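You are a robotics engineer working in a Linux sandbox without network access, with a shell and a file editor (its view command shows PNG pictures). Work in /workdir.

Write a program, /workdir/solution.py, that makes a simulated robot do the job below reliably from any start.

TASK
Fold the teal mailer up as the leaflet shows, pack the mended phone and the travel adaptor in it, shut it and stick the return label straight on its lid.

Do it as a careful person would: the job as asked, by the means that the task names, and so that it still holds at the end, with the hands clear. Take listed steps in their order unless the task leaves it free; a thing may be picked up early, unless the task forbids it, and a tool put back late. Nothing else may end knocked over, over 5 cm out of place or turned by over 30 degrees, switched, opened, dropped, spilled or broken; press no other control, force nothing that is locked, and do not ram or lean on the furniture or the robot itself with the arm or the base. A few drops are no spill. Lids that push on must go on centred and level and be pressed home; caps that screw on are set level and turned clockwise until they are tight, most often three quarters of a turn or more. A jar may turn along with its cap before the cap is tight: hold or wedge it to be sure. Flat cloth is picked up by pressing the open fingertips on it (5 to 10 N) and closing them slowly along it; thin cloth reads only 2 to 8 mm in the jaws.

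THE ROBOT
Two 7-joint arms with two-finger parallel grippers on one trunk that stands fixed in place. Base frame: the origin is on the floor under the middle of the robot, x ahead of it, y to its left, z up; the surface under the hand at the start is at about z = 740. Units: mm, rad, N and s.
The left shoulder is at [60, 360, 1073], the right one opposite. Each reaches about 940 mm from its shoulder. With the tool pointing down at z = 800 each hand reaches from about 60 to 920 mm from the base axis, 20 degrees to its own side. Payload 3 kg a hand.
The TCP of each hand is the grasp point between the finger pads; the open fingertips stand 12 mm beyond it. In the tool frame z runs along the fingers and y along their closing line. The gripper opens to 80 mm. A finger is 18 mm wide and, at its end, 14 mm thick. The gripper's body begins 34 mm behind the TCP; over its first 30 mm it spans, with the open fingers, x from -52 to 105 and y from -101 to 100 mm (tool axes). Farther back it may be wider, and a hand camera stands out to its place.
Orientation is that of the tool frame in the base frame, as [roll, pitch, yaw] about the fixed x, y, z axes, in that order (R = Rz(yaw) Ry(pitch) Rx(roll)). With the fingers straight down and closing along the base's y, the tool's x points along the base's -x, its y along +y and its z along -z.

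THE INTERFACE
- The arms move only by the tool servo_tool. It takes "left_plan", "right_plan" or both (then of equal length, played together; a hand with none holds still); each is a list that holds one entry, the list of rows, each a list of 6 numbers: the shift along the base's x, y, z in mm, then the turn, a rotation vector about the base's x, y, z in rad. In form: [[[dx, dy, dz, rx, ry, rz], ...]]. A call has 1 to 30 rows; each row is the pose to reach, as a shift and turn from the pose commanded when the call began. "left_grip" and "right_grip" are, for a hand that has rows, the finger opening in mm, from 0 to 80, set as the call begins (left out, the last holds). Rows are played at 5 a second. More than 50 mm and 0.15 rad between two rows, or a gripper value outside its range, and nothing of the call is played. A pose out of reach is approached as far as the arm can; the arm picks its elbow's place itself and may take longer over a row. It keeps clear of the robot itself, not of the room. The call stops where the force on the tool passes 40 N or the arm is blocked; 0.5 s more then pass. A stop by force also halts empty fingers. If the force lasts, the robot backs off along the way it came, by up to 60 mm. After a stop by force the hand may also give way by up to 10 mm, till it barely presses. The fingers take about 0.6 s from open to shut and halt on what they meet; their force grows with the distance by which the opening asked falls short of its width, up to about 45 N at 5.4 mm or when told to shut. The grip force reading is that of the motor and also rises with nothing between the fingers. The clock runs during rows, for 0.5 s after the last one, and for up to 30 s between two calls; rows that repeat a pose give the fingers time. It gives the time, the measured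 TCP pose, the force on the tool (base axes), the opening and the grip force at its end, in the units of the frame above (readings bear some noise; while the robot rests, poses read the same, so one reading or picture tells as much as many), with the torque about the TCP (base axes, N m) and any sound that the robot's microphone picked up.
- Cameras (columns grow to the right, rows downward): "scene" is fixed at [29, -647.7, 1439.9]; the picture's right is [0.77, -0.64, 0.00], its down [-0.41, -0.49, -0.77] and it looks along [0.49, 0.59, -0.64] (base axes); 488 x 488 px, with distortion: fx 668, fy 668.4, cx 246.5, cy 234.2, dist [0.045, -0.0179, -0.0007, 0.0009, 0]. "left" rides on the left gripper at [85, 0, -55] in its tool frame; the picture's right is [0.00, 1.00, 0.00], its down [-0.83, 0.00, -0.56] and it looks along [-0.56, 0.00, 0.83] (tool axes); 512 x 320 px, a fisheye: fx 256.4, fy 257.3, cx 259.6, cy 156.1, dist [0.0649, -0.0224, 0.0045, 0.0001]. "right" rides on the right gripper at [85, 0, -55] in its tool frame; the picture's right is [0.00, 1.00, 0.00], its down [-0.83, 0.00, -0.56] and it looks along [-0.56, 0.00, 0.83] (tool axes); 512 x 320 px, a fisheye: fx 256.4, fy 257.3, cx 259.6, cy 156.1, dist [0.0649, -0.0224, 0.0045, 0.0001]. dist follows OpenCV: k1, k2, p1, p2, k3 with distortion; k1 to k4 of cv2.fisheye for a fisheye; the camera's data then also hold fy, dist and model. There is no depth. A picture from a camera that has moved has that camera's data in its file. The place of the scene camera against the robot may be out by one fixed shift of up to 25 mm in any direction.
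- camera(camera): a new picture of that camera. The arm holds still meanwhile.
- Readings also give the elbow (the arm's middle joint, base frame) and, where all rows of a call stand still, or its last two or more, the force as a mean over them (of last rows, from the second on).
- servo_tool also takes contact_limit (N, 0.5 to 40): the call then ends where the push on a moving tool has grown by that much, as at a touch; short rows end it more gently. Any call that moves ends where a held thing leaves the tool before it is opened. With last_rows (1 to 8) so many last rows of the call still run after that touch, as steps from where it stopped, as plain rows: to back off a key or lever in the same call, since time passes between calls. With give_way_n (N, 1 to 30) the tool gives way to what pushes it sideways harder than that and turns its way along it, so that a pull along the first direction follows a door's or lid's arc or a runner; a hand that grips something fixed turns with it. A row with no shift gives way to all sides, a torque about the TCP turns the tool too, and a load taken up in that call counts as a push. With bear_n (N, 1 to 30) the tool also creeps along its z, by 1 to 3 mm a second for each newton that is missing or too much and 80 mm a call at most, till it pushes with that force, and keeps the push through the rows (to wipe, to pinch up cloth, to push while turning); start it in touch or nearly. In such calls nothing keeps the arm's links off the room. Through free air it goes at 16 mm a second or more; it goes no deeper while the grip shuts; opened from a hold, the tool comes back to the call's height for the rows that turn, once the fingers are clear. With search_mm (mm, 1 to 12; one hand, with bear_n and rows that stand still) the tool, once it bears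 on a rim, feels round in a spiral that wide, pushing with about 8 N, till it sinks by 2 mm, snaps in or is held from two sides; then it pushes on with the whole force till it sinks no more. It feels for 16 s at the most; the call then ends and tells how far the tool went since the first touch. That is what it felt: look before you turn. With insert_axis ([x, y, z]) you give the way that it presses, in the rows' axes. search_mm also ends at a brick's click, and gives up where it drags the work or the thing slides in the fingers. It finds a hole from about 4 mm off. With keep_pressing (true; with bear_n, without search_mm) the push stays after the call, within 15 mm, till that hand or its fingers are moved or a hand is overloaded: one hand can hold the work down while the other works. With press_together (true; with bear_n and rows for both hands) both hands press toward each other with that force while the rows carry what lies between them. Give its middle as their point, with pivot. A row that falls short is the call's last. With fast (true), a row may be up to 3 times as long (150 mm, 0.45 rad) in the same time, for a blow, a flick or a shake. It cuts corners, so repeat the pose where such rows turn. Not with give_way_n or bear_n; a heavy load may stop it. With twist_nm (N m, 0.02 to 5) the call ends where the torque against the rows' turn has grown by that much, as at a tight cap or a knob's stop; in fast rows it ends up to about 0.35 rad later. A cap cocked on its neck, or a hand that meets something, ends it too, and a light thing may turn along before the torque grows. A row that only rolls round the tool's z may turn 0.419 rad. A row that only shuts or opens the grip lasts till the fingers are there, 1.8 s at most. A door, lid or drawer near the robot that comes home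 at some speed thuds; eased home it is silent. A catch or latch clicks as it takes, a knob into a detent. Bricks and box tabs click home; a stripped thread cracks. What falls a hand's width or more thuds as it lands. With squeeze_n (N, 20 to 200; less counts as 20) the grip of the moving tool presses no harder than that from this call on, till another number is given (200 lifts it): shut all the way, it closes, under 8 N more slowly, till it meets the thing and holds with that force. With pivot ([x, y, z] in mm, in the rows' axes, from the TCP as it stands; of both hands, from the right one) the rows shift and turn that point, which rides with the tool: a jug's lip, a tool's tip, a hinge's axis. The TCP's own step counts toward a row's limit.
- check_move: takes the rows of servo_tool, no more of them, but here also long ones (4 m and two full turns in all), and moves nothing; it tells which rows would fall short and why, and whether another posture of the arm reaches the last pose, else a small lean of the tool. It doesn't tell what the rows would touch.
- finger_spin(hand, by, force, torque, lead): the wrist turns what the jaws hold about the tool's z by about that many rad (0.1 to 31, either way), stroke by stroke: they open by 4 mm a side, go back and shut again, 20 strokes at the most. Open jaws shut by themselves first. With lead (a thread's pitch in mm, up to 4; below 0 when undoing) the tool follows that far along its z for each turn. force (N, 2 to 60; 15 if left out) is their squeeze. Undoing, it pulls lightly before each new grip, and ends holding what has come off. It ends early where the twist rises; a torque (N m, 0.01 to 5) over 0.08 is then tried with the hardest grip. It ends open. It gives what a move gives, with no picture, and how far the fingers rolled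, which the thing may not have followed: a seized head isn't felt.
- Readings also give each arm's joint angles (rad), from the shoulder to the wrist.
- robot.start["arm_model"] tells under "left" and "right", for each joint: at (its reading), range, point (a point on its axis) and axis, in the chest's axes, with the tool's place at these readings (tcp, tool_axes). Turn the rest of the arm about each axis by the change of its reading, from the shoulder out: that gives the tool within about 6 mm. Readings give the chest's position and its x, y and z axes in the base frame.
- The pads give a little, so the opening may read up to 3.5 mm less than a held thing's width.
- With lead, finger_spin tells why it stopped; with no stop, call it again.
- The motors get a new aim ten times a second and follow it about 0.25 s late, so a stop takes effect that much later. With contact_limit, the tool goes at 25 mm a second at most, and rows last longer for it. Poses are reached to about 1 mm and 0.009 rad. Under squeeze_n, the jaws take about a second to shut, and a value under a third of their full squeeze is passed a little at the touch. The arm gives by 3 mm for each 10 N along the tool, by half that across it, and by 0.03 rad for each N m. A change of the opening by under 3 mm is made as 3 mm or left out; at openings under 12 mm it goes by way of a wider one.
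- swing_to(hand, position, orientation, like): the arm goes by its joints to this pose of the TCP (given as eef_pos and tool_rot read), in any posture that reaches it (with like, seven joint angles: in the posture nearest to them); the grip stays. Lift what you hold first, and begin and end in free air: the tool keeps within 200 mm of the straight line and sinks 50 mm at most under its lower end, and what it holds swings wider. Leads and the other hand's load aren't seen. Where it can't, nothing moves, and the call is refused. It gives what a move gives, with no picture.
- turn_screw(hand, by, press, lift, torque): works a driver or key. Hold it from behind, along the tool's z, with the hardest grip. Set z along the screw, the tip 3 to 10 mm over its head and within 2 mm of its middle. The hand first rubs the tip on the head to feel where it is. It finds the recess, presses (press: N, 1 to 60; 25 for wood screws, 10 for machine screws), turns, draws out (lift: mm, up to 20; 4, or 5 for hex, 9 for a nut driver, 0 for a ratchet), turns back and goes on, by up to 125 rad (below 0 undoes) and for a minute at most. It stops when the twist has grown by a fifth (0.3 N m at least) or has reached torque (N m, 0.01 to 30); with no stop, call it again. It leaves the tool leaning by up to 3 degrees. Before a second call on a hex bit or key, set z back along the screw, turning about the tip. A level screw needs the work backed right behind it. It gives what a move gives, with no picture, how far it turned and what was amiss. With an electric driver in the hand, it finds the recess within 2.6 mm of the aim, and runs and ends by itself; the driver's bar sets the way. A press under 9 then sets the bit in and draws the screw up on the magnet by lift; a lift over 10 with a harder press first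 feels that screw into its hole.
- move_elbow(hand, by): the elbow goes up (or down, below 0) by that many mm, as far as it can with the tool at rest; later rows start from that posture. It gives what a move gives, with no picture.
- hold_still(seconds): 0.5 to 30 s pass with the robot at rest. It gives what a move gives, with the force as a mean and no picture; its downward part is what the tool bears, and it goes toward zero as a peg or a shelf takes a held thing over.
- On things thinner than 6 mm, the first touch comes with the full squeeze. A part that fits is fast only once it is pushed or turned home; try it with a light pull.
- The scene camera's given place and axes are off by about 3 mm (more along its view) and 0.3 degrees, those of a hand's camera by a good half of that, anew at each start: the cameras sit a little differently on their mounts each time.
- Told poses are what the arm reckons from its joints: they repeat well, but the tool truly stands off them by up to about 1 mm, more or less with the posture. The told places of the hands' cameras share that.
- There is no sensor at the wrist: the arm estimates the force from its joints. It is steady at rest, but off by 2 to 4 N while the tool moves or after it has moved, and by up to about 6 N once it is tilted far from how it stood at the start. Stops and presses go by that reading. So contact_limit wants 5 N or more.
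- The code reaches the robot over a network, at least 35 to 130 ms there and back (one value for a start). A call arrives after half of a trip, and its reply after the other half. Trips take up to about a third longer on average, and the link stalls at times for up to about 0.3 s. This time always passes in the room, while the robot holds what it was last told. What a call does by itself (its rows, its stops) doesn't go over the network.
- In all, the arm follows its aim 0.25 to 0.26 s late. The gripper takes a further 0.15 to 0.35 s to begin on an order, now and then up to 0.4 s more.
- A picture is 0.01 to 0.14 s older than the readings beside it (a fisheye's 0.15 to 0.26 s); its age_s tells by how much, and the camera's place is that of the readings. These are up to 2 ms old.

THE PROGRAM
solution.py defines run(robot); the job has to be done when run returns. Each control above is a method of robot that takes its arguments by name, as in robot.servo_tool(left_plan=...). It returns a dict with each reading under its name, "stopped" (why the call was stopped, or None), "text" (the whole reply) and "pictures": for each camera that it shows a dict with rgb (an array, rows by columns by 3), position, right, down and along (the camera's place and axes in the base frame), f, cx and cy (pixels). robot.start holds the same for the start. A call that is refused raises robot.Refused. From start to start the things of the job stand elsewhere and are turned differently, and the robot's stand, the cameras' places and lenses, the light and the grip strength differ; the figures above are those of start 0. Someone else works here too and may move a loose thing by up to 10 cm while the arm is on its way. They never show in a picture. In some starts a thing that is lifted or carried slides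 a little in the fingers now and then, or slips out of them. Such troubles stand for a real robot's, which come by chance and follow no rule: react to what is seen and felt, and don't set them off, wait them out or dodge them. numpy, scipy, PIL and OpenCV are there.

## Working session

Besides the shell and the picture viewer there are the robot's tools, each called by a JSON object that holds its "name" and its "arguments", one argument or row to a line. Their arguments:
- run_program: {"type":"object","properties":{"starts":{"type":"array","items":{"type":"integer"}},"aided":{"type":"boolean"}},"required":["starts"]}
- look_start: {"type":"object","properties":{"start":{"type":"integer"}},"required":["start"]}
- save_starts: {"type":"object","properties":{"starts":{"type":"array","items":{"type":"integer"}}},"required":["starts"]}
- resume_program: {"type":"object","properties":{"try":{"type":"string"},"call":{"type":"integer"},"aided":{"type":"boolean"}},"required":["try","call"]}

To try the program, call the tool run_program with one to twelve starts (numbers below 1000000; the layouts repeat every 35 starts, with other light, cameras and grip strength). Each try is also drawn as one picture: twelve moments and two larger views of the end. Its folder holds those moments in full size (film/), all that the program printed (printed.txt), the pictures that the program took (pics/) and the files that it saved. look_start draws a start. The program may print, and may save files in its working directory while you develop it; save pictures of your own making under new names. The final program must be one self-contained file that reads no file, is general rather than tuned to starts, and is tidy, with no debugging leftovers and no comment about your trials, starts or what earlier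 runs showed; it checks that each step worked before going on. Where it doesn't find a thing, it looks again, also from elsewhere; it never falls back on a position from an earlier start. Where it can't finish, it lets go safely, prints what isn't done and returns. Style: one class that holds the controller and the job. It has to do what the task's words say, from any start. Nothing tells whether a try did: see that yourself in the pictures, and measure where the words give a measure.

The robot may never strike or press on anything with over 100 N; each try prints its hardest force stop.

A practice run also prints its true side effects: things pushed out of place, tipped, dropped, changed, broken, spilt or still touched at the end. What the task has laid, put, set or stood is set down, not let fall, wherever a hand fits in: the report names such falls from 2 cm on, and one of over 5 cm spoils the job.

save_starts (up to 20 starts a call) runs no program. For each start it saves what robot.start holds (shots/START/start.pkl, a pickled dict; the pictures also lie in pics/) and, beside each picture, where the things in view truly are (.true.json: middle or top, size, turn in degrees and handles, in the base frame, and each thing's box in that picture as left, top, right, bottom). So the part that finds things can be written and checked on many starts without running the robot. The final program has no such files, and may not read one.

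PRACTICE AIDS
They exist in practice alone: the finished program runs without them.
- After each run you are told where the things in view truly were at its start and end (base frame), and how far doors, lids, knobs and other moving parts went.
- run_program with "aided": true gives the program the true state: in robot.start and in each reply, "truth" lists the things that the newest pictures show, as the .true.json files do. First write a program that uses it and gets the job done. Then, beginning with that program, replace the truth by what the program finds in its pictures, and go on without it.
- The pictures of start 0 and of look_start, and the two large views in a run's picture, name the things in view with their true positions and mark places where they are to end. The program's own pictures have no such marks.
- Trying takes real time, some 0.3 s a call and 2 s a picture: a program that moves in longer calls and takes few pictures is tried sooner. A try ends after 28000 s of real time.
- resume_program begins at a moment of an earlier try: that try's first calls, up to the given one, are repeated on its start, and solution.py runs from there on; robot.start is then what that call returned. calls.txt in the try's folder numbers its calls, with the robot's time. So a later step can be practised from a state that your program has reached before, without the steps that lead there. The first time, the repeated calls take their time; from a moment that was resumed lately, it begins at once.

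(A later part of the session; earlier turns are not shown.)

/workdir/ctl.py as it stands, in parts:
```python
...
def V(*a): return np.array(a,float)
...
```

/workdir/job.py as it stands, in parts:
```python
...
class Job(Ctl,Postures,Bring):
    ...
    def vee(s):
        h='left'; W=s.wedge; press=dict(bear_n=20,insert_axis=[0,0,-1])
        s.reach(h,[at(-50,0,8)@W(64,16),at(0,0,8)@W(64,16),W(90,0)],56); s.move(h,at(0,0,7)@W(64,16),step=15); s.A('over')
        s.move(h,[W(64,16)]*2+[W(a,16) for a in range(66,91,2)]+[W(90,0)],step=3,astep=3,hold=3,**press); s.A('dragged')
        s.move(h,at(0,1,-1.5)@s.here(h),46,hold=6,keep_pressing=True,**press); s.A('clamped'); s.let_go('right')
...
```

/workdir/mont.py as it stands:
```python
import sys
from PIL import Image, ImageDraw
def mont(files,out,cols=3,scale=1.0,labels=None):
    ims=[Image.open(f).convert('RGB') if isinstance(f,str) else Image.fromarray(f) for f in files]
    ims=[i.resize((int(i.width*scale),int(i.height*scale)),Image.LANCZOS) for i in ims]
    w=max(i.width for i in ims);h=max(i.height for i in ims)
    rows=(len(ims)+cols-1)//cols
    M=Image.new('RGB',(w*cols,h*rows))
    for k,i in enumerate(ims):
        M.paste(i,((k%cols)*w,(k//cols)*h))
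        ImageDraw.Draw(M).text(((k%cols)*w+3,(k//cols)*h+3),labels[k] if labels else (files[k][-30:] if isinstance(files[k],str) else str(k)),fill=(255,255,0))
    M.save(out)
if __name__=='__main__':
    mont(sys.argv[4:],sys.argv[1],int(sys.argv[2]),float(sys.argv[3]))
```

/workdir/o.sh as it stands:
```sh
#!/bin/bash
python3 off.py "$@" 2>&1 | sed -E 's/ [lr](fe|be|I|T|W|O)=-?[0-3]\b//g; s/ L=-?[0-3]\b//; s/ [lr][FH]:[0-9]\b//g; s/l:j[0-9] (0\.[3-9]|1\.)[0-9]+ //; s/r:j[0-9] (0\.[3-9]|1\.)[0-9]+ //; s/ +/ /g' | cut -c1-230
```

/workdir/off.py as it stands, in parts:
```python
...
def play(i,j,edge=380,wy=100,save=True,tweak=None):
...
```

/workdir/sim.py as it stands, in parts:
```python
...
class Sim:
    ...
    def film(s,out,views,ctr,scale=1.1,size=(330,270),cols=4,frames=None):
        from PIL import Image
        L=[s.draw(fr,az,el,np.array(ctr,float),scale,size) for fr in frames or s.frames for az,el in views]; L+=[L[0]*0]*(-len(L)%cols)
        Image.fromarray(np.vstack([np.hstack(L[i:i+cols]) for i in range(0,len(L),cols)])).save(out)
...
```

View /workdir/v/m1.png

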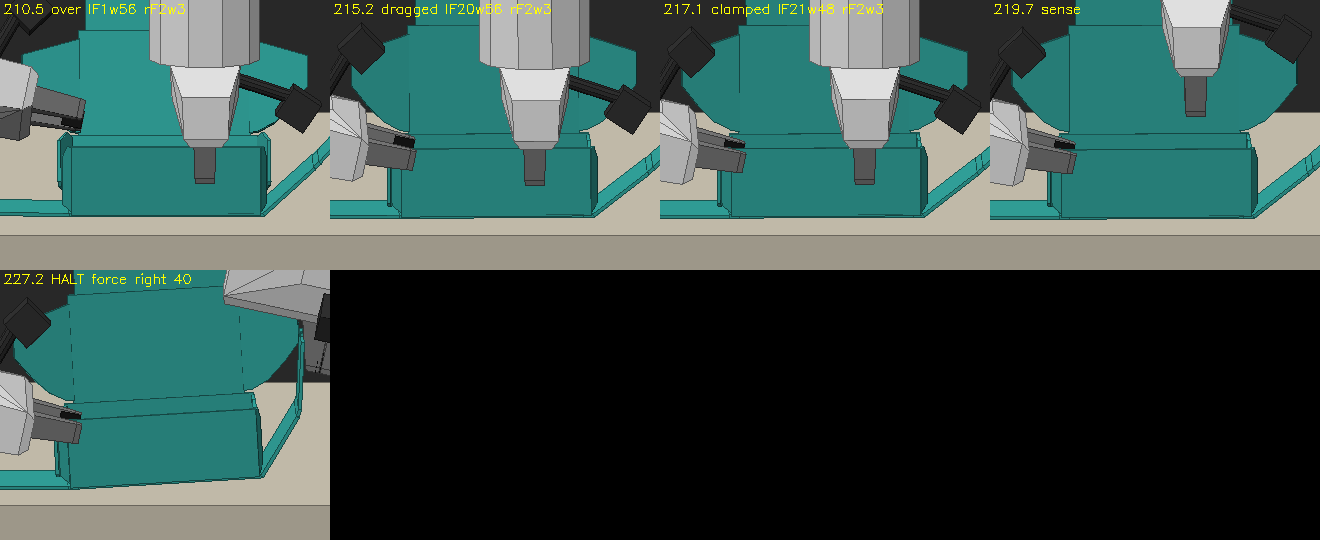

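```bash
cd /workdir && for r in 052 055 056 057; do echo == $r; cut -c1-170 runs/${r}_start33/printed.txt | tail -22; done
```

```text
== 052
[107] down lF8w3 rF12w52 B=60 F=91 rbe=87 rfe=89 rI=84 rO=86 rT=58 | base [0. 3. 2.] yaw -89.0 tilt 0
== pinch 107 184
[109] 30 lF9w3 rF1w30 B=60 F=91 rbe=88 rfe=89 rI=99 rO=88 rT=53 | base [1. 2. 2.] yaw -90.0 tilt 0
[111] 0 lF9w3 rF2w9 B=60 F=91 rbe=90 rfe=90 rI=122 rO=90 rT=57 | base [0. 2. 1.] yaw -89.0 tilt 0
== stand 111 187
[113] let go lF2w30 rF1w9 B=61 F=91 rbe=90 rfe=90 rI=122 rO=90 rT=58 | base [-1.  2.  2.] yaw -90.0 tilt 0
    left margin 0.40 out 330 [-0.29, 0.69, 0.36, 1.38, -0.2, 1.64, -3.05]
[119] behind lF2w0 rF1w9 B=61 F=91 rbe=90 rfe=90 rI=121 rO=90 rT=59 | base [0. 2. 2.] yaw -90.0 tilt 0
[121] loose lF2w0 rF1w13 B=61 F=77 rbe=90 rfe=90 rI=121 rO=90 rT=51 | base [2. 2. 2.] yaw -89.0 tilt 0
[123] 110 lF4w0 rF3w13 B=61 F=78 L=11 rbe=90 rfe=90 rI=121 rO=90 rT=53 | base [ 0. -3.  4.] yaw -86.0 tilt 3
[125] 85 lF4w0 rF5w14 B=61 F=78 L=22 rbe=90 rfe=90 rI=121 rO=90 rT=54 | base [-2. -9.  5.] yaw -82.0 tilt 4
[127] 70 lF4w0 rF5w14 B=61 F=78 L=33 rbe=90 rfe=90 rI=121 rO=90 rT=55 | base [ -2. -11.   5.] yaw -80.0 tilt 4
[129] 62 lF5w0 rF7w14 B=61 F=78 L=37 rbe=90 rfe=90 rI=121 rO=90 rT=56 | base [ -2. -13.   6.] yaw -79.0 tilt 5
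== test 129 208
[132] 26 lF7w0 rF20w11 B=61 F=78 L=37 rbe=90 rfe=90 rI=121 rO=90 rT=58 | base [ -2. -13.   5.] yaw -79.0 tilt 4
[503.4, 45.1, 784.8]
[134] 23 lF7w0 rF27w11 B=62 F=78 L=38 rbe=90 rfe=90 rI=121 rO=90 rT=58 | base [ -3. -12.   5.] yaw -79.0 tilt 4
[503.6, 45.3, 784.6]
[136] 20 lF8w0 rF32w11 B=62 F=78 L=38 rbe=90 rfe=90 rI=121 rO=90 rT=59 | base [ -3. -12.   5.] yaw -79.0 tilt 4
[503.8, 45.4, 784.3]
[138] open lF1w0 rF17w30 B=67 F=77 L=23 rbe=90 rfe=90 rI=106 rO=90 rT=55 | base [  4. -23.   1.] yaw -74.0 tilt 0
[140] up lF2w0 rF2w30 B=71 F=75 L=24 rbe=89 rfe=89 rI=109 rO=89 rT=47 | base [ 12. -23.  36.] yaw -74.0 tilt 11
== 055
== test 11 16
[12] sense | base [0. 2. 2.] yaw -89.0 tilt 0
   # 21 ['right hand out of reach, approached as far as the arm can: row 7 (row 7: the arm is stretched; short by 8.0 mm and 0.0 rad)']
HALT None olution.py", line 247, in test
[21]  l p [-148.8   67.3  132.2] e [-0.  -0.1 -0.3] F [ 0.8 -0.3  0.2] w 0.0 r p [100.1 182.4  40.6] e [0. 0. 0.] F [-1.9 -2.  -1. ] w 79.6
[22]  | base [0. 0. 2.] yaw -89.0 tilt 0
== 056
== rear 38 56
    left margin 0.17 out 276 [-1.28, 1.0, 1.64, 2.55, -1.05, 0.8, -0.44]
[42] round lF2w66 rF1w30 F=63 | base [3. 1. 2.] yaw -90.0 t0
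[44] held lF10w3 rF1w30 F=88 | base [3. 1. 2.] yaw -90.0 t0
[46] carried lF7w3 rF1w30 F=84 | base [2. 2. 2.] yaw -90.0 t0
    right margin 0.40 out 330 [-0.3, 0.73, 0.92, 1.71, -0.19, 0.96, -0.94]
[51] pinned lF6w3 rF19w0 F=84 | base [3. 1. 2.] yaw -90.0 t0
[53] swung lF10w3 rF15w0 B=105 F=10 | base [ 2. 70. 51.] yaw -91.0 t105
    right margin 0.40 out 330 [-0.67, -0.09, 0.82, 2.39, 0.09, 0.81, 0.09]
[59] alone lF13w3 rF1w0 B=106 F=9 | base [ 2. 71. 51.] yaw -91.0 t106
[61] pressed lF7w3 rF2w0 B=137 L=5 | base [  2. 115.  39.] yaw -90.0 t142
[64] eased lF2w3 rF1w0 B=79 F=29 | base [ 2. 28. 52.] yaw -90.0 t79
[66] down lF10w3 rF1w0 B=68 F=90 | base [2. 1. 1.] yaw -90.0 t0
== test 66 105
[68] 0 lF4w3 rF1w0 B=69 F=92 | base [2. 2. 2.] yaw -90.0 t2
[71] 15 lF3w3 rF1w0 B=69 F=93 | base [2.  0.3 1. ] yaw -90.0 t17
[74] 32 lF4w3 rF1w0 B=70 F=93 | base [2.  0.5 0.8] yaw -90.0 t34
[77] 15 lF3w3 rF1w0 B=70 F=93 | base [2.  0.3 1. ] yaw -90.0 t18
[80] 0 lF3w3 rF0w0 B=71 F=93 | base [2. 0. 1.] yaw -90.0 t2
== 057
[123] shut lF8w2 rF8w9 F=91 lbe=3 lW=-5 rbe=90 rfe=90 rI=120 rO=90 rT=59 | base [1. 5. 5.] yaw -92.0 t2
[125] soft lF8w2 rF7w9 F=91 lbe=3 lW=-5 rbe=90 rfe=90 rI=120 rO=90 rT=60 | base [2. 5. 5.] yaw -92.0 t2
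       [ 90.4  59.5 120.1] 9.1 21.7 [ 87.5 -14.   31.7] 
[127] 70 lF11w3 rF12w9 F=91 lbe=5 rbe=90 rfe=90 rI=120 rO=90 rT=59 | base [2. 5. 7.] yaw -91.0 t4
       [ 90.4  59.3 120.2] 8.9 21.3 [ 87.3 -14.8  33.4] 
[129] 78 lF11w6 rF13w9 F=91 lbe=13 lW=19 rbe=90 rfe=90 rI=120 rO=90 rT=59 | base [2. 7. 7.] yaw -91.0 t6
       [ 90.4  59.3 120.2] 8.9 21.7 [ 87.1 -14.3  34.2] 
[131] 85 lF11w8 rF11w9 F=91 lbe=18 lW=28 rbe=90 rfe=90 rI=120 rO=90 rT=59 | base [2. 7. 7.] yaw -90.0 t6
       [ 90.4  59.3 120.2] 8.9 21.2 [ 87.1 -13.8  34.5] 
[133] 92 lF10w11 rF9w9 F=91 lbe=25 lW=9 rbe=90 rfe=90 rI=120 rO=90 rT=59 | base [2. 7. 7.] yaw -90.0 t6
       [ 90.4  59.3 120.2] 8.9 21.4 [ 87.1 -13.1  34.2] 
== test 133 211
[135] down lF9w11 rF15w9 F=91 lbe=26 lW=9 rbe=90 rfe=90 rI=120 rO=90 rT=59 | base [2. 7. 7.] yaw -90.0 t6
       [ 90.4  59.4 120.1] 8.9 21.0 [ 87.1 -12.9  34.1] 
[137] down lF7w11 rF24w9 F=91 lbe=26 lW=9 rbe=90 rfe=90 rI=120 rO=90 rT=60 | base [2. 7. 6.] yaw -90.0 t5
       [ 90.4  59.8 119.8] 8.9 20.8 [ 86.9 -12.4  33.8] 
[139] down lF6w11 rF29w9 F=91 lbe=28 lW=9 rbe=90 rfe=90 rI=120 rO=90 rT=60 | base [2. 8. 5.] yaw -90.0 t4
       [ 90.4  60.1 119.5] 8.9 21.4 [ 86.8 -11.5  32.4] 
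[141] down lF4w11 rF32w9 F=91 lbe=29 lW=9 rbe=90 rfe=90 rI=119 rO=90 rT=60 | base [2. 8. 5.] yaw -90.0 t4
       [ 90.4  60.2 119.3] 9.1 21.7 [ 86.5 -10.7  28.5] 
[143] down lF4w11 rF34w9 F=91 lbe=29 lW=9 rbe=90 rfe=90 rI=120 rO=90 rT=60 | base [2. 8. 5.] yaw -90.0 t4
       [ 90.4  59.7 119.8] 8.9 21.5 [ 86.3 -10.5  26.7] 
```

```bash
cd /workdir && ./o.sh 3 7 2>&1 | cut -c1-200
```

```text
== earsL
 left margin 0.22 out 317 free 60 [0.24, -0.11, 0.12, 2.56, 0.1, 0.68, 1.85]
[57] astride lF0w30 rF11w3 B=66 F=90 lW=9 rW=5 | base [2.4 0.1 1.5] yaw -89.9 t0 | rF:11 | l:j7 0.22 gap 71CL
[59] shut lF1w2 rF10w3 B=67 F=90 lW=9 rW=5 | base [2. 0.4 1.5] yaw -89.6 t0 | <pada~lfe:48 <padb~lfe:48 lF:15 lH:14 rF:19 rH:12 | l:j7 0.22 gap 75CP
[61] 90 lF5w2 rF7w3 B=72 F=90 lfe=90 lW=9 rW=5 | base [ 0.9 -0.7 1.5] yaw -89.3 t0 | <pada~lfe:50 <padb~lfe:50 lF:14 lH:14 rF:17 rH:12 | gap 36PP
[65] bent lF6w26 rF7w3 B=73 F=90 lfe=141 lW=9 rW=5 | base [5.3 0.9 1.5] yaw -89.8 t0 | <fina~lfe:7 <pada~lfe:28 <padb~lfe:26 <palm~lfe:5 lF:12 lH:11 rF:15 | gap 23PL
[67] up lF0w26 rF5w3 B=72 F=90 lfe=81 lW=9 rW=5 | base [ 3.3 -0.1 1.5] yaw -89.6 t0 | <fina~lfe:3 <pada~lfe:4 | gap 40PL
 left margin 0.30 out 236 free 60 [1.76, -1.28, -1.63, 2.23, -0.83, 0.96, -0.97]
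[72] astride lF0w46 rF5w3 B=72 F=90 lfe=81 lW=9 rW=5 | base [ 3.1 -0.1 1.6] yaw -89.6 t0 | | gap 81PL
[74] shut lF1w2 rF5w3 B=88 F=90 lfe=81 lW=9 rW=5 | base [3.4 0.4 1.5] yaw -89.7 t0 | <pada~lbe:47 <padb~lbe:50 lF:11 lH:11 rF:11 rH:11 | gap 180TP
[76] 90 lF5w2 rF9w3 B=87 F=90 lbe=89 lfe=99 lW=9 rW=5 | base [2.4 2.4 1.5] yaw -89.7 t0 | <finb~lfe:4 <pada~lbe:49 <padb~lbe:50 lF:18 lH:18 rF:14 rH:12 | gap 37PP
[80] bent lF7w26 rF8w3 B=82 F=90 lbe=134 lfe=81 lW=9 rW=4 | base [7.7 1.4 1.5] yaw -91.4 t0 | <fina~lbe:8 <finb~lfe:3 <pada~lbe:25 <padb~lbe:30 lF:12 lH:12 rF:12 | l:j2 0.29 gap 24PP
[82] up lF0w26 rF7w3 B=73 F=90 lbe=77 lfe=81 lW=9 rW=4 | base [6.6 1.3 1.5] yaw -90.8 t0 | <pada~lbe:4 | gap 41PP
== swap
 left margin 0.40 out 330 free 60 [1.89, -0.78, -1.52, 2.5, -0.8, 0.74, -0.61]
[87] round lF0w40 rF7w3 B=74 F=90 lbe=77 lfe=81 lW=9 rW=4 | base [5.4 0.6 1.5] yaw -90.4 t0 | | gap 92PL
[89] held lF1w3 rF7w3 B=74 F=90 lbe=77 lfe=81 lW=9 rW=4 | base [5. 0.1 1.6] yaw -90.0 t0 | | gap 94TT
[92] sense B=73 F=89 lbe=77 lfe=81 lW=9 rW=4 | base [4.8 0.3 2.1] yaw -90.0 t1 | | gap 94TT
== earsR
 right margin 0.40 out 115 free 60 [2.02, 0.55, -1.43, 2.26, 0.77, 0.92, 1.68]
[97] astride lF3w3 rF0w30 B=72 F=89 lbe=77 lfe=81 lW=9 rW=4 | base [-0.1 0.2 2.1] yaw -89.9 t1 | | gap 65LC
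[99] shut lF3w3 rF1w2 B=72 F=89 lbe=77 lfe=81 lW=9 rW=4 | base [-0. -0.1 2.1] yaw -89.9 t1 | >pada~rfe:46 >padb~rfe:46 | gap 70PC
[101] 90 lF1w3 rF3w2 B=72 F=89 lbe=76 lfe=81 lW=9 rfe=90 rW=4 | base [-0. 0.1 2.3] yaw -89.8 t1 | >pada~rfe:49 >padb~rfe:48 lF:11 lH:11 rF:14 rH:14 | gap 33PP
[105] bent lF6w3 rF7w26 B=72 F=89 lbe=76 lfe=81 lW=9 rfe=142 rW=4 | base [-2.5 0. 2. ] yaw -90.0 t0 | >finb~rfe:7 >pada~rfe:25 >padb~rfe:28 >palm~rfe:13 lF:13 lH:12 rF:14 rH:12 | gap 17LP
[107] up lF3w3 rF0w26 B=72 F=88 lbe=76 lfe=81 lW=9 rfe=82 rW=4 | base [-0.3 -0.3 2.6] yaw -90.3 t1 | >finb~rfe:4 >padb~rfe:4 >palm~rfe:1 | gap 34LP
 right margin 0.17 out 231 free 60 [2.11, -1.29, -1.67, 2.16, -0.97, 0.82, -0.67]
[112] astride lF3w3 rF0w46 B=72 F=88 lbe=76 lfe=81 lW=9 rfe=82 rW=4 | base [-0.4 -0.2 2.5] yaw -90.3 t1 | | r:j2 0.29 gap 73LP
[114] shut lF4w3 rF9w2 B=89 F=88 lbe=76 lfe=81 lW=9 rfe=82 rW=4 | base [0.8 0.3 2.3] yaw -90.5 t1 | >finb~rbe:16 >pada~rbe:52 >padb~rbe:50 lF:15 lH:14 rF:19 rH:19 | r:j2 0.29 gap 176PT
[116] 90 lF2w3 rF8w2 B=89 F=88 lbe=76 lfe=81 lW=9 rbe=89 rfe=81 rW=4 | base [ 0. -1.1 2.6] yaw -90.9 t1 | <palm~lW:1 >pada~rbe:47 >padb~rbe:50 rF:19 rH:15 | r:j1 0.18 gap 33PP
[120] bent lF5w3 rF6w26 B=83 F=88 lbe=76 lfe=81 lW=8 rbe=137 rfe=82 rW=4 | base [-5.4 1.7 2.8] yaw -88.5 t1 | <palm~lW:1 >pada~rbe:25 >padb~rbe:28 lF:12 lH:11 rF:12 rH:12 | r:j1 0.18 gap 20PP
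[122] up lF3w3 rF0w26 B=73 F=87 lbe=76 lfe=81 lW=8 rbe=78 rfe=82 rW=4 | base [-3.6 1.1 2.9] yaw -89.4 t2 | >padb~rbe:4 | gap 38PP
== scoop
 right margin 0.40 out 322 free 60 [-0.26, 0.0, 0.75, 2.62, -1.92, 0.33, -0.82]
[129] level lF9w3 rF4w-0 B=68 F=86 lbe=76 lfe=81 lW=8 rbe=78 rfe=82 rI=4 rW=4 rO=25 rT=5 | base [-3.8 5. 4.4] yaw -87.8 t2 | >finb~rI:4 lF:10 | gap 81LP
[131] raised lF7w3 rF4w-0 B=68 F=87 lbe=76 lfe=81 lW=8 rbe=86 rfe=88 rI=7 rW=4 rO=83 rT=9 | base [-4.9 4. 3. ] yaw -88.2 t2 | >finb~rI:6 | gap 48LP
[133] sense B=68 F=87 lbe=76 lfe=81 lW=8 rbe=78 rfe=83 rW=4 rO=44 | base [-3.5 1.5 2.7] yaw -89.3 t1 | >finb~rI:3 | gap 71LP
[134] free lF4w3 rF0w-0 B=68 F=87 lbe=76 lfe=81 lW=8 rbe=78 rfe=83 rW=4 rO=44 | base [-0. 0. 2.7] yaw -89.3 t1 | | l:j0 9.00 r:j0 9.00 gap 999
== swap2
 right margin 0.40 out 330 free 29 [-0.41, 0.77, 1.33, 2.01, -0.86, 1.09, -0.27]
[139] round lF4w3 rF0w40 B=68 F=87 lbe=76 lfe=81 lW=8 rbe=78 rfe=83 rW=4 rO=44 | base [ 0. -0.1 2.7] yaw -89.3 t1 | | gap 31LL
[141] held lF4w3 rF1w3 B=68 F=88 lbe=76 lfe=81 lW=8 rbe=78 rfe=84 rW=4 rO=42 | base [0. 0.1 2.7] yaw -89.2 t1 | | gap 31LL
[144] sense B=68 F=88 lbe=76 lfe=81 lW=8 rbe=78 rfe=83 rW=4 rO=42 | base [-0. 0.1 3. ] yaw -89.2 t2 | | gap 31LL
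```

```bash
cd /workdir && python3 - <<'E'
s=open('job.py').read()
s=s.replace("for a in range(66,91,2)]+[W(90,0)]","for a in range(66,89,2)]+[W(88,0)]")
open('job.py','w').write(s)
E
cat > t9.py <<'E'
exec(open('off.py').read().split("if __name__")[0])
def tw(r,b):
    for n in('lW','rW'): r.d.joint(n).qpos=0
r,b=play(8,10,tweak=tw)
r.film('v/m1.png',[(180,8)],(b.box@V(0,0,70,1))[:3],scale=1.1,cols=4)
E
python3 t9.py 2>&1 | sed -E 's/ [lr](fe|be|I|T|W|O)=-?[0-3]\b//g; s/ L=-?[0-3]\b//; s/ [lr][FH]:[0-9]\b//g; s/l:j[0-9] (0\.[3-9]|1\.)[0-9]+ //; s/r:j[0-9] (0\.[3-9]|1\.)[0-9]+ //; s/ +/ /g' | cut -c1-230; python3 mk.py rear latch 42
```

```text
== vee
 left margin 0.40 out 330 free 60 [2.06, -0.51, -2.12, 2.34, 1.08, 1.13, 0.93]
[149] over lF1w56 rF2w3 B=68 F=88 lbe=76 lfe=81 rbe=78 rfe=83 rO=42 | base [0.3 0.5 3. ] yaw -89.5 t2 | <palm~lW:1 | gap 30PW
[151] dragged lF20w56 rF2w3 B=92 F=88 lbe=76 lfe=81 rbe=88 rfe=82 rO=37 | base [0.3 1.1 2.7] yaw -89.2 t1 | <finb~lbe:21 <palm~lW:1 lF:21 | gap 82TP
[153] clamped lF21w48 rF3w3 B=91 F=88 lbe=75 lfe=80 rbe=87 rfe=83 rO=38 | base [0.6 1.7 2.6] yaw -89.6 t1 | <finb~lbe:27 <finb~lfe:22 lF:27 | gap 92CL tab 39
[156] sense B=91 F=88 lbe=76 lfe=81 rbe=87 rfe=83 rO=38 | base [0.6 3.1 2.1] yaw -89.0 t0 | <finb~lbe:20 <finb~lfe:17 lF:21 | gap 92CL tab 39
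== roll
 right margin 0.40 out 309 free 60 [-1.26, 0.85, 1.47, 2.48, -0.58, 0.46, 0.61]
[161] upright lF19w47 rF4w-0 B=92 F=89 lbe=75 lfe=80 rbe=89 rfe=89 rI=9 rO=82 rT=10 | base [ 0.4 -0.3 1.7] yaw -89.5 t0 | <finb~lbe:20 <finb~lfe:21 >fina~rI:2 >fina~rItab:3 lF:19 | gap 106CP tab 39
[163] over lF20w46 rF10w-0 B=92 F=89 lbe=75 lfe=80 rbe=89 rfe=89 rI=15 rO=89 rT=56 | base [ 0.9 -0.4 1.5] yaw -89.4 t0 | <finb~lbe:13 <finb~lfe:7 >fina~rI:10 >fina~rItab:1 lF:20 rF:12 | gap 71CP tab 39
[165] 66 lF20w46 rF10w-0 B=92 F=89 lbe=75 lfe=79 rbe=89 rfe=89 rI=18 rO=87 rT=74 | base [ 0.7 -0.3 1.5] yaw -89.4 t0 | <finb~lbe:10 <finb~lfe:7 >fina~rI:10 lF:20 rF:11 | gap 71CP tab 39
== latch
[167] open lF19w46 rF6w60 B=92 F=89 lbe=75 lfe=79 rbe=89 rfe=89 rI=24 rO=88 rT=71 | base [-0.1 -0.1 1.5] yaw -89.4 t0 | <finb~lbe:12 <finb~lfe:14 >fina~rI:10 >finb~rI:6 lF:20 rF:13 | gap 71CP tab 39
[169] down lF19w46 rF5w60 B=91 F=89 lbe=75 lfe=79 rbe=89 rfe=89 rI=62 rO=89 rT=74 | base [-0.4 0. 1.5] yaw -89.5 t0 | <finb~lbe:15 <finb~lfe:15 >fina~rI:7 >pada~rI:7 lF:19 rF:10 | gap 56TP tab 39
[171] 36 lF18w46 rF8w36 B=92 F=89 lbe=74 lfe=78 rbe=89 rfe=89 rI=71 rO=88 rT=75 | base [2.1 0.6 1.5] yaw -89.4 t0 | <finb~lbe:13 <finb~lfe:13 >pada~rI:7 >padb~rO:6 lF:21 rF:10 rH:10 | gap 57TP tab 39
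 [87.5 75.1 71.3] 36.5 None [75.6 -9.8 28.2] 
[173] 22 lF18w46 rF4w23 B=91 F=89 lbe=74 lfe=78 rbe=89 rfe=89 rI=86 rO=89 rT=76 | base [1.6 0.7 1.5] yaw -89.5 t0 | <finb~lbe:12 <finb~lfe:13 >pada~rI:10 >padb~rO:12 lF:18 | gap 62TP tab 39
 [88.7 75.5 85.7] 22.8 None [80.9 -9.9 28. ] 
[175] 12 lF18w46 rF2w14 B=91 F=89 lbe=73 lfe=78 rbe=89 rfe=89 rI=98 rO=89 rT=74 | base [1.7 0.7 1.7] yaw -89.5 t0 | <finb~lbe:10 <finb~lfe:13 >pada~rI:31 >padb~rO:33 lF:18 | gap 65TP tab 39
 [89.3 73.7 98.3] 14.4 None [84.4 -9.8 28.3] 
[177] 22 lF18w46 rF20w14 B=91 F=89 lbe=73 lfe=78 rbe=89 rfe=89 rI=100 rO=89 rT=73 | base [1.6 0.6 1.5] yaw -89.6 t0 | <finb~lbe:9 <finb~lfe:13 >pada~rI:21 >padb~rO:19 lF:18 rF:20 | gap 64TP tab 39
 [ 89.4 72.7 100.1] 13.9 None [ 84.6 -10.2 28.1] 
[179] 19 lF18w46 rF27w13 B=91 F=89 lbe=73 lfe=78 rbe=89 rfe=89 rI=102 rO=89 rT=72 | base [1.5 0.4 1.5] yaw -89.7 t0 | <finb~lbe:10 <finb~lfe:13 >pada~rI:17 >padb~rO:15 lF:18 rF:30 | gap 62TP tab 39
 [ 89.5 71.9 101.9] 13.4 None [ 84.7 -10.5 27.2] 
[181] 16 lF18w46 rF25w13 B=91 F=89 lbe=73 lfe=78 rbe=89 rfe=89 rI=103 rO=90 rT=71 | base [1.6 0.4 1.5] yaw -89.7 t0 | <finb~lbe:10 <finb~lfe:9 >pada~rI:15 >padb~rO:12 lF:18 rF:29 | gap 61TP tab 39
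 [ 89.5 71.1 103.4] 13.4 None [ 84.8 -10.3 23.6] 
[183] 13 lF18w46 rF30w13 B=91 F=89 lbe=73 lfe=78 rbe=89 rfe=89 rI=104 rO=90 rT=71 | base [1.5 0.5 1.5] yaw -89.7 t0 | <finb~lbe:10 <finb~lfe:9 >pada~rI:13 >padb~rO:11 >palm~rT:15 lF:18 rF:30 | gap 60TP tab 39
 [ 89.6 70.9 104.1] 13.1 None [ 84.8 -10.2 22.1] 
[185] open lF18w46 rF30w30 B=91 F=89 lbe=73 lfe=78 rbe=89 rfe=89 rI=104 rO=90 rT=71 | base [1.5 0.5 1.5] yaw -89.7 t0 | <finb~lbe:10 <finb~lfe:9 >palm~rT:30 lF:18 rF:30 | gap 60TP tab 39
 [ 89.5 70.7 103.6] 30.0 None [ 85.2 -10. 22.1] 
[187] up lF18w46 rF0w30 B=91 F=89 lbe=73 lfe=78 rbe=89 rfe=89 rI=104 rO=90 rT=70 | base [1.5 0.5 1.5] yaw -89.7 t0 | <finb~lbe:10 <finb~lfe:10 >palm~rT:22 lF:18 rF:22 | gap 71TP tab 39
 [ 89.5 70.2 104.4] 30.0 None [ 85. -10. 83.] 
resume 042_start33 call 38
```

```bash
cd /workdir && grep -h "rT=" runs/04[3-9]_start33/printed.txt runs/05[0-4]_start33/printed.txt runs/057_start33/printed.txt | cut -c1-120 | head -70
```

```text
[93] level lF11w3 rF4w0 B=59 F=88 rfe=74 rI=9 rO=21 rT=11 | base [1. 7. 3.] yaw -88.0 tilt 1
[95] upright lF13w3 rF11w0 B=59 F=90 rbe=96 rfe=116 rI=7 rO=19 rT=134 | base [-4.  7.  1.] yaw -87.0 tilt 0
[97] raised lF11w3 rF3w0 F=91 rbe=72 rfe=74 rI=2 rO=7 rT=70 | base [1. 3. 1.] yaw -89.0 tilt 0
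[100] open lF11w3 rF1w64 F=91 rbe=72 rfe=74 rI=2 rO=6 rT=68 | base [1. 3. 1.] yaw -90.0 tilt 0
[102] over lF11w3 rF2w64 B=60 F=91 rbe=72 rfe=74 rI=2 rO=2 rT=73 | base [1. 2. 1.] yaw -90.0 tilt 0
[104] backed lF8w3 rF27w64 B=60 F=91 rbe=72 rfe=74 rI=4 rT=85 | base [1. 2. 2.] yaw -90.0 tilt 0
[106] down lF11w3 rF2w52 B=60 F=91 rbe=72 rfe=77 rI=4 rT=94 | base [1. 2. 1.] yaw -90.0 tilt 0
[108] 40 lF11w3 rF2w40 B=60 F=91 rbe=72 rfe=83 rI=4 rT=92 | base [1. 2. 1.] yaw -90.0 tilt 0
[110] 30 lF11w3 rF2w30 B=60 F=91 rbe=72 rfe=84 rI=4 rT=89 | base [1. 2. 1.] yaw -90.0 tilt 0
[112] 22 lF10w3 rF1w22 B=60 F=91 rbe=72 rfe=85 rI=4 rT=86 | base [1. 2. 1.] yaw -90.0 tilt 0
[114] 16 lF11w3 rF3w16 B=60 F=91 rbe=72 rfe=84 rI=4 rT=84 | base [1. 2. 1.] yaw -90.0 tilt 0
[116] 0 lF11w3 rF2w3 B=60 F=91 rbe=72 rfe=90 rI=4 rT=82 | base [1. 2. 1.] yaw -90.0 tilt 0
[93] level lF11w3 rF2w0 B=60 F=87 rfe=74 rI=9 rO=22 rT=11 | base [2. 7. 4.] yaw -88.0 tilt 1
[95] (195, -30, 52) lF10w3 rF4w0 B=60 F=87 rfe=75 rI=13 rO=23 rT=15 | base [1. 7. 3.] yaw -88.0 tilt 1
[97] (179, -30, 67) lF11w4 rF5w0 B=60 F=87 rbe=72 rfe=77 rI=13 rO=29 rT=26 | base [0. 8. 3.] yaw -88.0 tilt 1
[99] (157, -30, 88) lF10w3 rF3w0 B=60 F=90 rbe=72 rfe=86 rI=6 rO=52 rT=17 | base [0. 6. 2.] yaw -88.0 tilt 1
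[101] (131, -30, 98) lF10w3 rF5w0 B=60 F=90 rbe=76 rfe=88 rI=6 rO=66 rT=16 | base [0. 7. 2.] yaw -88.0 tilt 1
[103] (112, -30, 98) lF11w3 rF6w0 B=60 F=90 rbe=83 rfe=89 rI=5 rO=79 rT=15 | base [0. 5. 2.] yaw -88.0 tilt 0
[105] (100, -30, 98) lF10w3 rF4w0 B=60 F=90 rbe=88 rfe=89 rI=4 rO=87 rT=14 | base [1. 4. 2.] yaw -89.0 tilt 0
[107] raised lF11w3 rF3w0 F=91 rbe=90 rfe=90 rI=5 rO=90 rT=16 | base [1. 3. 2.] yaw -90.0 tilt 0
[109] open lF10w3 rF1w64 F=91 rbe=89 rfe=89 rI=5 rO=89 rT=15 | base [1. 2. 2.] yaw -90.0 tilt 0
[111] (76, 98, 25) lF11w3 rF3w64 F=91 rbe=90 rfe=90 rI=11 rO=90 rT=25 | base [1. 2. 2.] yaw -90.0 tilt 0
[113] (63, 88, 25) lF10w3 rF5w64 F=91 rbe=90 rfe=90 rI=12 rO=90 rT=44 | base [1. 2. 1.] yaw -90.0 tilt 0
[115] (57, 74, 25) lF10w3 rF6w64 B=60 F=91 rbe=90 rfe=90 rI=25 rO=90 rT=55 | base [1. 2. 1.] yaw -90.0 tilt 0
[117] (48, 62, 25) lF10w3 rF4w64 B=60 F=91 rbe=91 rfe=90 rI=44 rO=90 rT=57 | base [1. 2. 1.] yaw -90.0 tilt 0
[119] (43, 50, 20) lF11w3 rF2w64 B=60 F=91 rbe=90 rfe=89 rI=51 rO=89 rT=64 | base [1. 2. 1.] yaw -90.0 tilt 0
[121] down lF10w3 rF3w52 B=60 F=91 rbe=88 rfe=89 rI=57 rO=87 rT=74 | base [1. 2. 1.] yaw -90.0 tilt 0
[123] down lF11w3 rF3w52 B=60 F=91 rbe=88 rfe=89 rI=66 rO=87 rT=73 | base [1. 2. 1.] yaw -90.0 tilt 0
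[125] 40 lF10w3 rF3w40 B=60 F=91 rbe=88 rfe=89 rI=73 rO=88 rT=72 | base [1. 2. 1.] yaw -90.0 tilt 0
[127] 30 lF10w3 rF1w28 B=60 F=91 rbe=89 rfe=89 rI=86 rO=89 rT=70 | base [1. 2. 1.] yaw -90.0 tilt 0
[129] 22 lF10w3 rF2w22 B=60 F=91 rbe=89 rfe=89 rI=97 rO=89 rT=66 | base [1. 2. 1.] yaw -90.0 tilt 0
[131] 16 lF11w3 rF2w17 B=61 F=91 rbe=89 rfe=89 rI=105 rO=89 rT=65 | base [1. 2. 2.] yaw -90.0 tilt 0
[133] 0 lF12w3 rF3w9 B=61 F=91 rbe=90 rfe=90 rI=117 rO=90 rT=63 | base [1. 2. 1.] yaw -90.0 tilt 0
[135] loose lF10w3 rF2w12 B=61 F=91 rbe=90 rfe=90 rI=118 rO=90 rT=56 | base [1. 2. 1.] yaw -90.0 tilt 0
[137] 23 lF9w3 rF3w12 B=61 F=91 rbe=90 rfe=90 rI=119 rO=90 rT=56 | base [1. 2. 1.] yaw -90.0 tilt 0
[139] 21 lF9w3 rF7w12 B=61 F=91 rbe=90 rfe=90 rI=119 rO=90 rT=56 | base [1. 2. 1.] yaw -90.0 tilt 0
[141] 19 lF9w3 rF11w12 B=61 F=91 rbe=90 rfe=90 rI=119 rO=90 rT=56 | base [1. 2. 1.] yaw -90.0 tilt 0
[143] 17 lF9w3 rF16w13 B=61 F=91 rbe=90 rfe=90 rI=118 rO=90 rT=56 | base [1. 2. 1.] yaw -90.0 tilt 0
[145] shut lF10w3 rF16w9 B=61 F=91 rbe=90 rfe=90 rI=121 rO=90 rT=58 | base [1. 2. 1.] yaw -89.0 tilt 0
[147] 15 lF10w3 rF20w9 B=61 F=91 rbe=90 rfe=90 rI=121 rO=90 rT=58 | base [1. 2. 1.] yaw -89.0 tilt 0
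[149] open lF9w3 rF1w30 B=61 F=91 rbe=89 rfe=89 rI=112 rO=89 rT=54 | base [1. 2. 1.] yaw -90.0 tilt 0
[151] up lF11w3 rF1w30 B=61 F=91 rbe=72 rfe=87 rI=73 rO=54 rT=40 | base [2. 2. 2.] yaw -90.0 tilt 0
[87] level lF18w3 rF4w0 B=53 F=90 lO=3 lT=2 rfe=74 rI=13 rO=3 rT=33 | base [ 5.  7. 10.] yaw -88.0 tilt 5
[89] raised lF15w3 rF0w0 F=91 lO=3 rfe=74 rT=40 | base [5. 2. 5.] yaw -90.0 tilt 3
[92] over lF15w3 rF1w64 B=53 F=91 lO=2 rfe=74 rT=40 | base [5. 2. 5.] yaw -90.0 tilt 2
[94] down lF14w3 rF1w52 B=53 F=91 lO=2 rfe=79 rT=40 | base [5. 2. 5.] yaw -90.0 tilt 2
[96] 30 lF14w3 rF1w30 B=53 F=91 lO=2 rfe=86 rT=40 | base [4. 2. 5.] yaw -90.0 tilt 2
[98] 0 lF13w3 rF4w3 B=53 F=91 lO=2 rfe=92 rT=40 | base [4. 2. 5.] yaw -90.0 tilt 2
[100] 24 lF11w3 rF4w3 B=53 F=91 rfe=91 rT=40 | base [3. 2. 2.] yaw -90.0 tilt 1
[102] 21 lF10w3 rF7w3 B=53 F=91 rfe=91 rT=40 | base [2. 2. 1.] yaw -90.0 tilt 0
[104] 18 lF11w3 rF13w3 B=53 F=92 rfe=91 rT=40 | base [2. 2. 1.] yaw -90.0 tilt 0
[106] open lF12w3 rF1w30 B=53 F=91 rfe=75 rT=40 | base [2. 2. 2.] yaw -90.0 tilt 0
[108] up lF11w3 rF2w30 B=53 F=91 rfe=74 rT=40 | base [2. 2. 2.] yaw -90.0 tilt 0
[100] level lF9w3 rF1w0 B=60 F=90 rfe=86 rI=5 rO=27 rT=6 | base [1. 6. 2.] yaw -88.0 tilt 0
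[102] raised lF9w3 rF3w0 F=91 rbe=90 rfe=90 rI=10 rO=90 rT=13 | base [1. 3. 2.] yaw -89.0 tilt 0
[105] over lF8w3 rF3w64 B=60 F=91 rbe=89 rfe=90 rI=61 rO=90 rT=56 | base [1. 3. 1.] yaw -89.0 tilt 0
[107] down lF8w3 rF12w52 B=60 F=91 rbe=87 rfe=89 rI=84 rO=86 rT=58 | base [0. 3. 2.] yaw -89.0 tilt 0
[109] 30 lF9w3 rF1w30 B=60 F=91 rbe=88 rfe=89 rI=99 rO=88 rT=53 | base [1. 2. 2.] yaw -90.0 tilt 0
[111] 0 lF9w3 rF2w9 B=60 F=91 rbe=90 rfe=90 rI=122 rO=90 rT=57 | base [0. 2. 1.] yaw -89.0 tilt 0
[113] let go lF2w30 rF1w9 B=61 F=91 rbe=90 rfe=90 rI=122 rO=90 rT=58 | base [-1.  2.  2.] yaw -90.0 tilt 0
[119] behind lF2w0 rF1w9 B=61 F=91 rbe=90 rfe=90 rI=121 rO=90 rT=59 | base [0. 2. 2.] yaw -90.0 tilt 0
[121] loose lF2w0 rF1w13 B=61 F=77 rbe=90 rfe=90 rI=121 rO=90 rT=51 | base [2. 2. 2.] yaw -89.0 tilt 0
[123] 110 lF4w0 rF3w13 B=61 F=78 L=11 rbe=90 rfe=90 rI=121 rO=90 rT=53 | base [ 0. -3.  4.] yaw -86.0 tilt 3
[125] 85 lF4w0 rF5w14 B=61 F=78 L=22 rbe=90 rfe=90 rI=121 rO=90 rT=54 | base [-2. -9.  5.] yaw -82.0 tilt 4
[127] 70 lF4w0 rF5w14 B=61 F=78 L=33 rbe=90 rfe=90 rI=121 rO=90 rT=55 | base [ -2. -11.   5.] yaw -80.0 tilt 4
[129] 62 lF5w0 rF7w14 B=61 F=78 L=37 rbe=90 rfe=90 rI=121 rO=90 rT=56 | base [ -2. -13.   6.] yaw -79.0 tilt 5
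[132] 26 lF7w0 rF20w11 B=61 F=78 L=37 rbe=90 rfe=90 rI=121 rO=90 rT=58 | base [ -2. -13.   5.] yaw -79.0 tilt 4
[134] 23 lF7w0 rF27w11 B=62 F=78 L=38 rbe=90 rfe=90 rI=121 rO=90 rT=58 | base [ -3. -12.   5.] yaw -79.0 tilt 4
[136] 20 lF8w0 rF32w11 B=62 F=78 L=38 rbe=90 rfe=90 rI=121 rO=90 rT=59 | base [ -3. -12.   5.] yaw -79.0 tilt 4
[138] open lF1w0 rF17w30 B=67 F=77 L=23 rbe=90 rfe=90 rI=106 rO=90 rT=55 | base [  4. -23.   1.] yaw -74.0 tilt 0
```

{"name": "resume_program", "arguments": {
  "try": "042_start33",
  "call": 38,
  "aided": true
}}

```text
start 33: the program ran to its end; ended at 211 s after 87 calls; force stops 1, the hardest at 44 N; side effects: ret box front is still touched; picture: runs/058_start33/film.png
truly, at the start (base frame, mm): teal mailer middle [545.0, 33.0, 741.0], turned -99.0 degrees; mended phone middle [655.0, 378.0, 748.0], turned 86.0 degrees; teal mailer inside top [549.0, 32.0, 743.0], turned -99.0 degrees; travel adaptor middle [496.0, 517.0, 751.0], turned 148.0 degrees; return label middle [546.0, -275.0, 815.0], turned -81.0 degrees; label feeder middle [596.0, -267.0, 777.0], turned -81.0 degrees; teal mailer right lid wing middle [692.0, -92.0, 741.0], turned to 0.0 degrees (shut 90.0, open 0.0); teal mailer right back ear middle [609.0, -86.0, 741.0], turned to 0.0 degrees (shut 90.0, open 0.0); teal mailer right wall top middle [521.0, -120.0, 741.0], turned to -0.0 degrees (shut 90.0, open 0.0); teal mailer right outer wall middle [526.0, -86.0, 741.0], turned to -0.0 degrees (shut 90.0, open 0.0); teal mailer right inner wall middle [516.0, -154.0, 741.0], turned to -0.0 degrees (shut 90.0, open 0.0); teal mailer lid middle [707.0, 7.0, 741.0], turned to -0.0 degrees (shut 90.0, open 0.0); teal mailer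 left inner wall middle [574.0, 219.0, 741.0], turned to -0.0 degrees (shut 90.0, open 0.0); teal mailer back wall middle [627.0, 20.0, 741.0], turned to -0.0 degrees (shut 90.0, open 0.0); teal mailer left wall top middle [569.0, 186.0, 741.0], turned to -0.0 degrees (shut 90.0, open 0.0); teal mailer tuck flap middle [784.0, -5.0, 741.0], turned to -0.0 degrees (shut 90.0, open 0.0)
truly, at the end (base frame, mm): teal mailer middle [531.0, 78.0, 742.0], turned -90.0 degrees; mended phone middle [655.0, 378.0, 748.0], turned 86.0 degrees; teal mailer inside top [535.0, 78.0, 743.0], turned -90.0 degrees; travel adaptor middle [496.0, 517.0, 751.0], turned 148.0 degrees; return label middle [546.0, -275.0, 815.0], turned -81.0 degrees; teal mailer left front ear middle [501.0, 166.0, 772.0], turned to 83.9 degrees (shut 90.0, open 0.0); teal mailer front wall middle [479.0, 78.0, 773.0], turned to 89.1 degrees (shut 90.0, open 0.0); teal mailer right back ear middle [592.0, -29.0, 770.0], turned to 0.2 degrees (shut 90.0, open 0.0); teal mailer right lid wing middle [619.0, -22.0, 848.0], turned to 0.2 degrees (shut 90.0, open 0.0); teal mailer left outer wall middle [530.0, 198.0, 742.0], turned to 0.1 degrees (shut 90.0, open 0.0); teal mailer left back ear middle [570.0, 167.0, 777.0], turned to 81.2 degrees (shut 90.0, open 0.0); teal mailer right inner wall middle [531.0, -110.0, 742.0], turned to -0.1 degrees (shut 90.0, open 0.0); teal mailer right wall top middle [531.0, -77.0, 742.0], turned to -0.0 degrees (shut 90.0, open 0.0); teal mailer right outer wall middle [531.0, -42.0, 742.0], turned to 0.3 degrees (shut 90.0, open 0.0); teal mailer left wall top middle [530.0, 233.0, 742.0], turned to 0.0 degrees (shut 90.0, open 0.0); teal mailer back wall middle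 [592.0, 78.0, 772.0], turned to 71.8 degrees (shut 90.0, open 0.0)
truly, parts that move: teal mailer right lid wing turns from 90 (shut) to 0 (open) degrees: 0 at the start, 0 to 0.2 on the way, 0.2 at the end; teal mailer right back ear turns from 90 (shut) to 0 (open) degrees: 0 at the start, -1.3 to 0.3 on the way, 0.2 at the end; teal mailer right wall top turns from 90 (shut) to 0 (open) degrees: -0 at the start, -0.1 to -0 on the way, -0 at the end; teal mailer right outer wall turns from 90 (shut) to 0 (open) degrees: -0 at the start, -1.6 to 0.6 on the way, 0.3 at the end; teal mailer right inner wall turns from 90 (shut) to 0 (open) degrees: -0 at the start, -0.1 to -0 on the way, -0.1 at the end; teal mailer lid turns from 90 (shut) to 0 (open) degrees: -0 at the start, -1.3 to 5.2 on the way, -0.8 at the end; teal mailer left inner wall turns from 90 (shut) to 0 (open) degrees: -0 at the start, -0 to -0 on the way, -0 at the end; teal mailer back wall turns from 90 (shut) to 0 (open) degrees: -0 at the start, -0.2 to 137.7 on the way, 71.8 at the end
29. 52.] yaw -90.0 t79
[66] down lF1w0 rF8w3 B=68 F=90 | base [3. 1. 1.] yaw -90.0 t0
== earsL 66 105
    left margin 0.22 out 317 free 60 [0.24, -0.11, 0.12, 2.56, 0.1, 0.68, 1.85]
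[70] astride lF2w30 rF9w3 B=68 F=90 | base [2. 2. 2.] yaw -90.0 t0
[72] shut lF3w3 rF8w3 B=68 F=90 | base [2. 0. 2.] yaw -90.0 t0
[74] 90 lF2w3 rF8w3 B=68 F=90 lfe=90 | base [1. 0. 2.] yaw -89.0 t0
[78] bent lF9w26 rF11w3 B=68 F=90 lfe=144 | base [4. 1. 1.] yaw -90.0 t0
[80] up lF1w26 rF8w3 B=68 F=90 lfe=84 | base [2. 1. 2.] yaw -90.0 t0
    left margin 0.30 out 236 free 60 [1.76, -1.28, -1.63, 2.23, -0.83, 0.96, -0.97]
[85] astride lF2w46 rF10w3 F=90 lfe=84 | base [2. 1. 2.] yaw -90.0 t0
[87] shut lF3w3 rF10w3 F=90 lfe=84 lW=-16 | base [2. 1. 2.] yaw -90.0 t0
[89] 90 lF3w3 rF8w3 B=88 F=90 lbe=89 lfe=84 lW=-4 | base [1. 1. 1.] yaw -90.0 t0
[93] bent lF2w26 rF7w3 B=72 F=90 lbe=140 lfe=84 lW=-4 | base [3. 2. 2.] yaw -91.0 t0
[95] up lF2w26 rF7w3 B=71 F=90 lbe=81 lfe=84 lW=-4 | base [2. 2. 2.] yaw -90.0 t0
== swap 95 161
    left margin 0.40 out 330 free 60 [1.89, -0.78, -1.52, 2.5, -0.8, 0.74, -0.61]
[100] round lF2w40 rF9w3 B=71 F=90 lbe=81 lfe=84 | base [2. 2. 2.] yaw -90.0 t0
[102] held lF3w3 rF7w3 B=71 F=90 lbe=81 lfe=84 | base [2. 0. 2.] yaw -90.0 t0
[105] sense B=71 F=89 lbe=81 lfe=84 lW=-4 | base [2. 0. 2.] yaw -90.0 t0
== earsR 105 175
    right margin 0.36 out 88 free 60 [-1.1, -0.74, 1.65, 2.23, 0.95, 1.05, 1.57]
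[110] astride lF2w3 rF1w30 B=71 F=89 lbe=81 lfe=84 | base [0. 0. 2.] yaw -90.0 t0
[112] shut lF3w3 rF2w3 B=71 F=89 lbe=81 lfe=84 | base [0. 0. 2.] yaw -90.0 t0
[114] 90 lF3w3 rF3w3 B=72 F=89 lbe=81 lfe=84 rfe=90 | base [0. 0. 2.] yaw -90.0 t0
[118] bent lF14w3 rF16w26 B=72 F=90 lbe=81 lfe=84 rfe=140 | base [-5.  2.  2.] yaw -90.0 t0
[120] up lF2w3 rF1w26 B=72 F=90 lbe=81 lfe=84 rfe=82 | base [0. 0. 2.] yaw -90.0 t0
    right margin 0.10 out 252 free 60 [-1.02, 1.21, 1.45, 2.17, -0.89, 0.76, -0.71]
   # 124 ['stopped in row 3 (right hand): the force on the tool passed its limit at 44 N (the readings are from after the stop); the commanded pose is now the measured one']
HALT stopped in row 3 (right hand): the force on the tool passed its limit at 44 N (the readings are from after the stop); the commanded pose is now the measured one lution.py", line 240, in earsR
[124]  l p [-59.3 -50.6  46.4] e [ 0.7  0.9 -0.1] F [-1.4  0.1  2.2] w 2.9 r p [176.9  56.7  80.7] e [0. 0. 0.] F [ 1.9  2.  -0.2] w 45.8
[125]  B=72 F=89 lbe=81 lfe=84 | base [-1.  0.  2.] yaw -90.0 t1
```

```bash
cd /workdir && ls runs/058_start33/pics | tail -4; ls runs/058_start33/film; f=$(ls runs/058_start33/pics/*scene.png | tail -1); python3 mont.py v/m1.png 2 1.3 $f $(ls runs/058_start33/film/* | tail -1)
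```

```text
139_scene.json
139_scene.png
144_scene.json
144_scene.png
00_0s.png
01_23s.png
02_55s.png
03_66s.png
04_86s.png
05_102s.png
06_119s.png
07_139s.png
08_159s.png
09_171s.png
10_191s.png
11_211s.png
```

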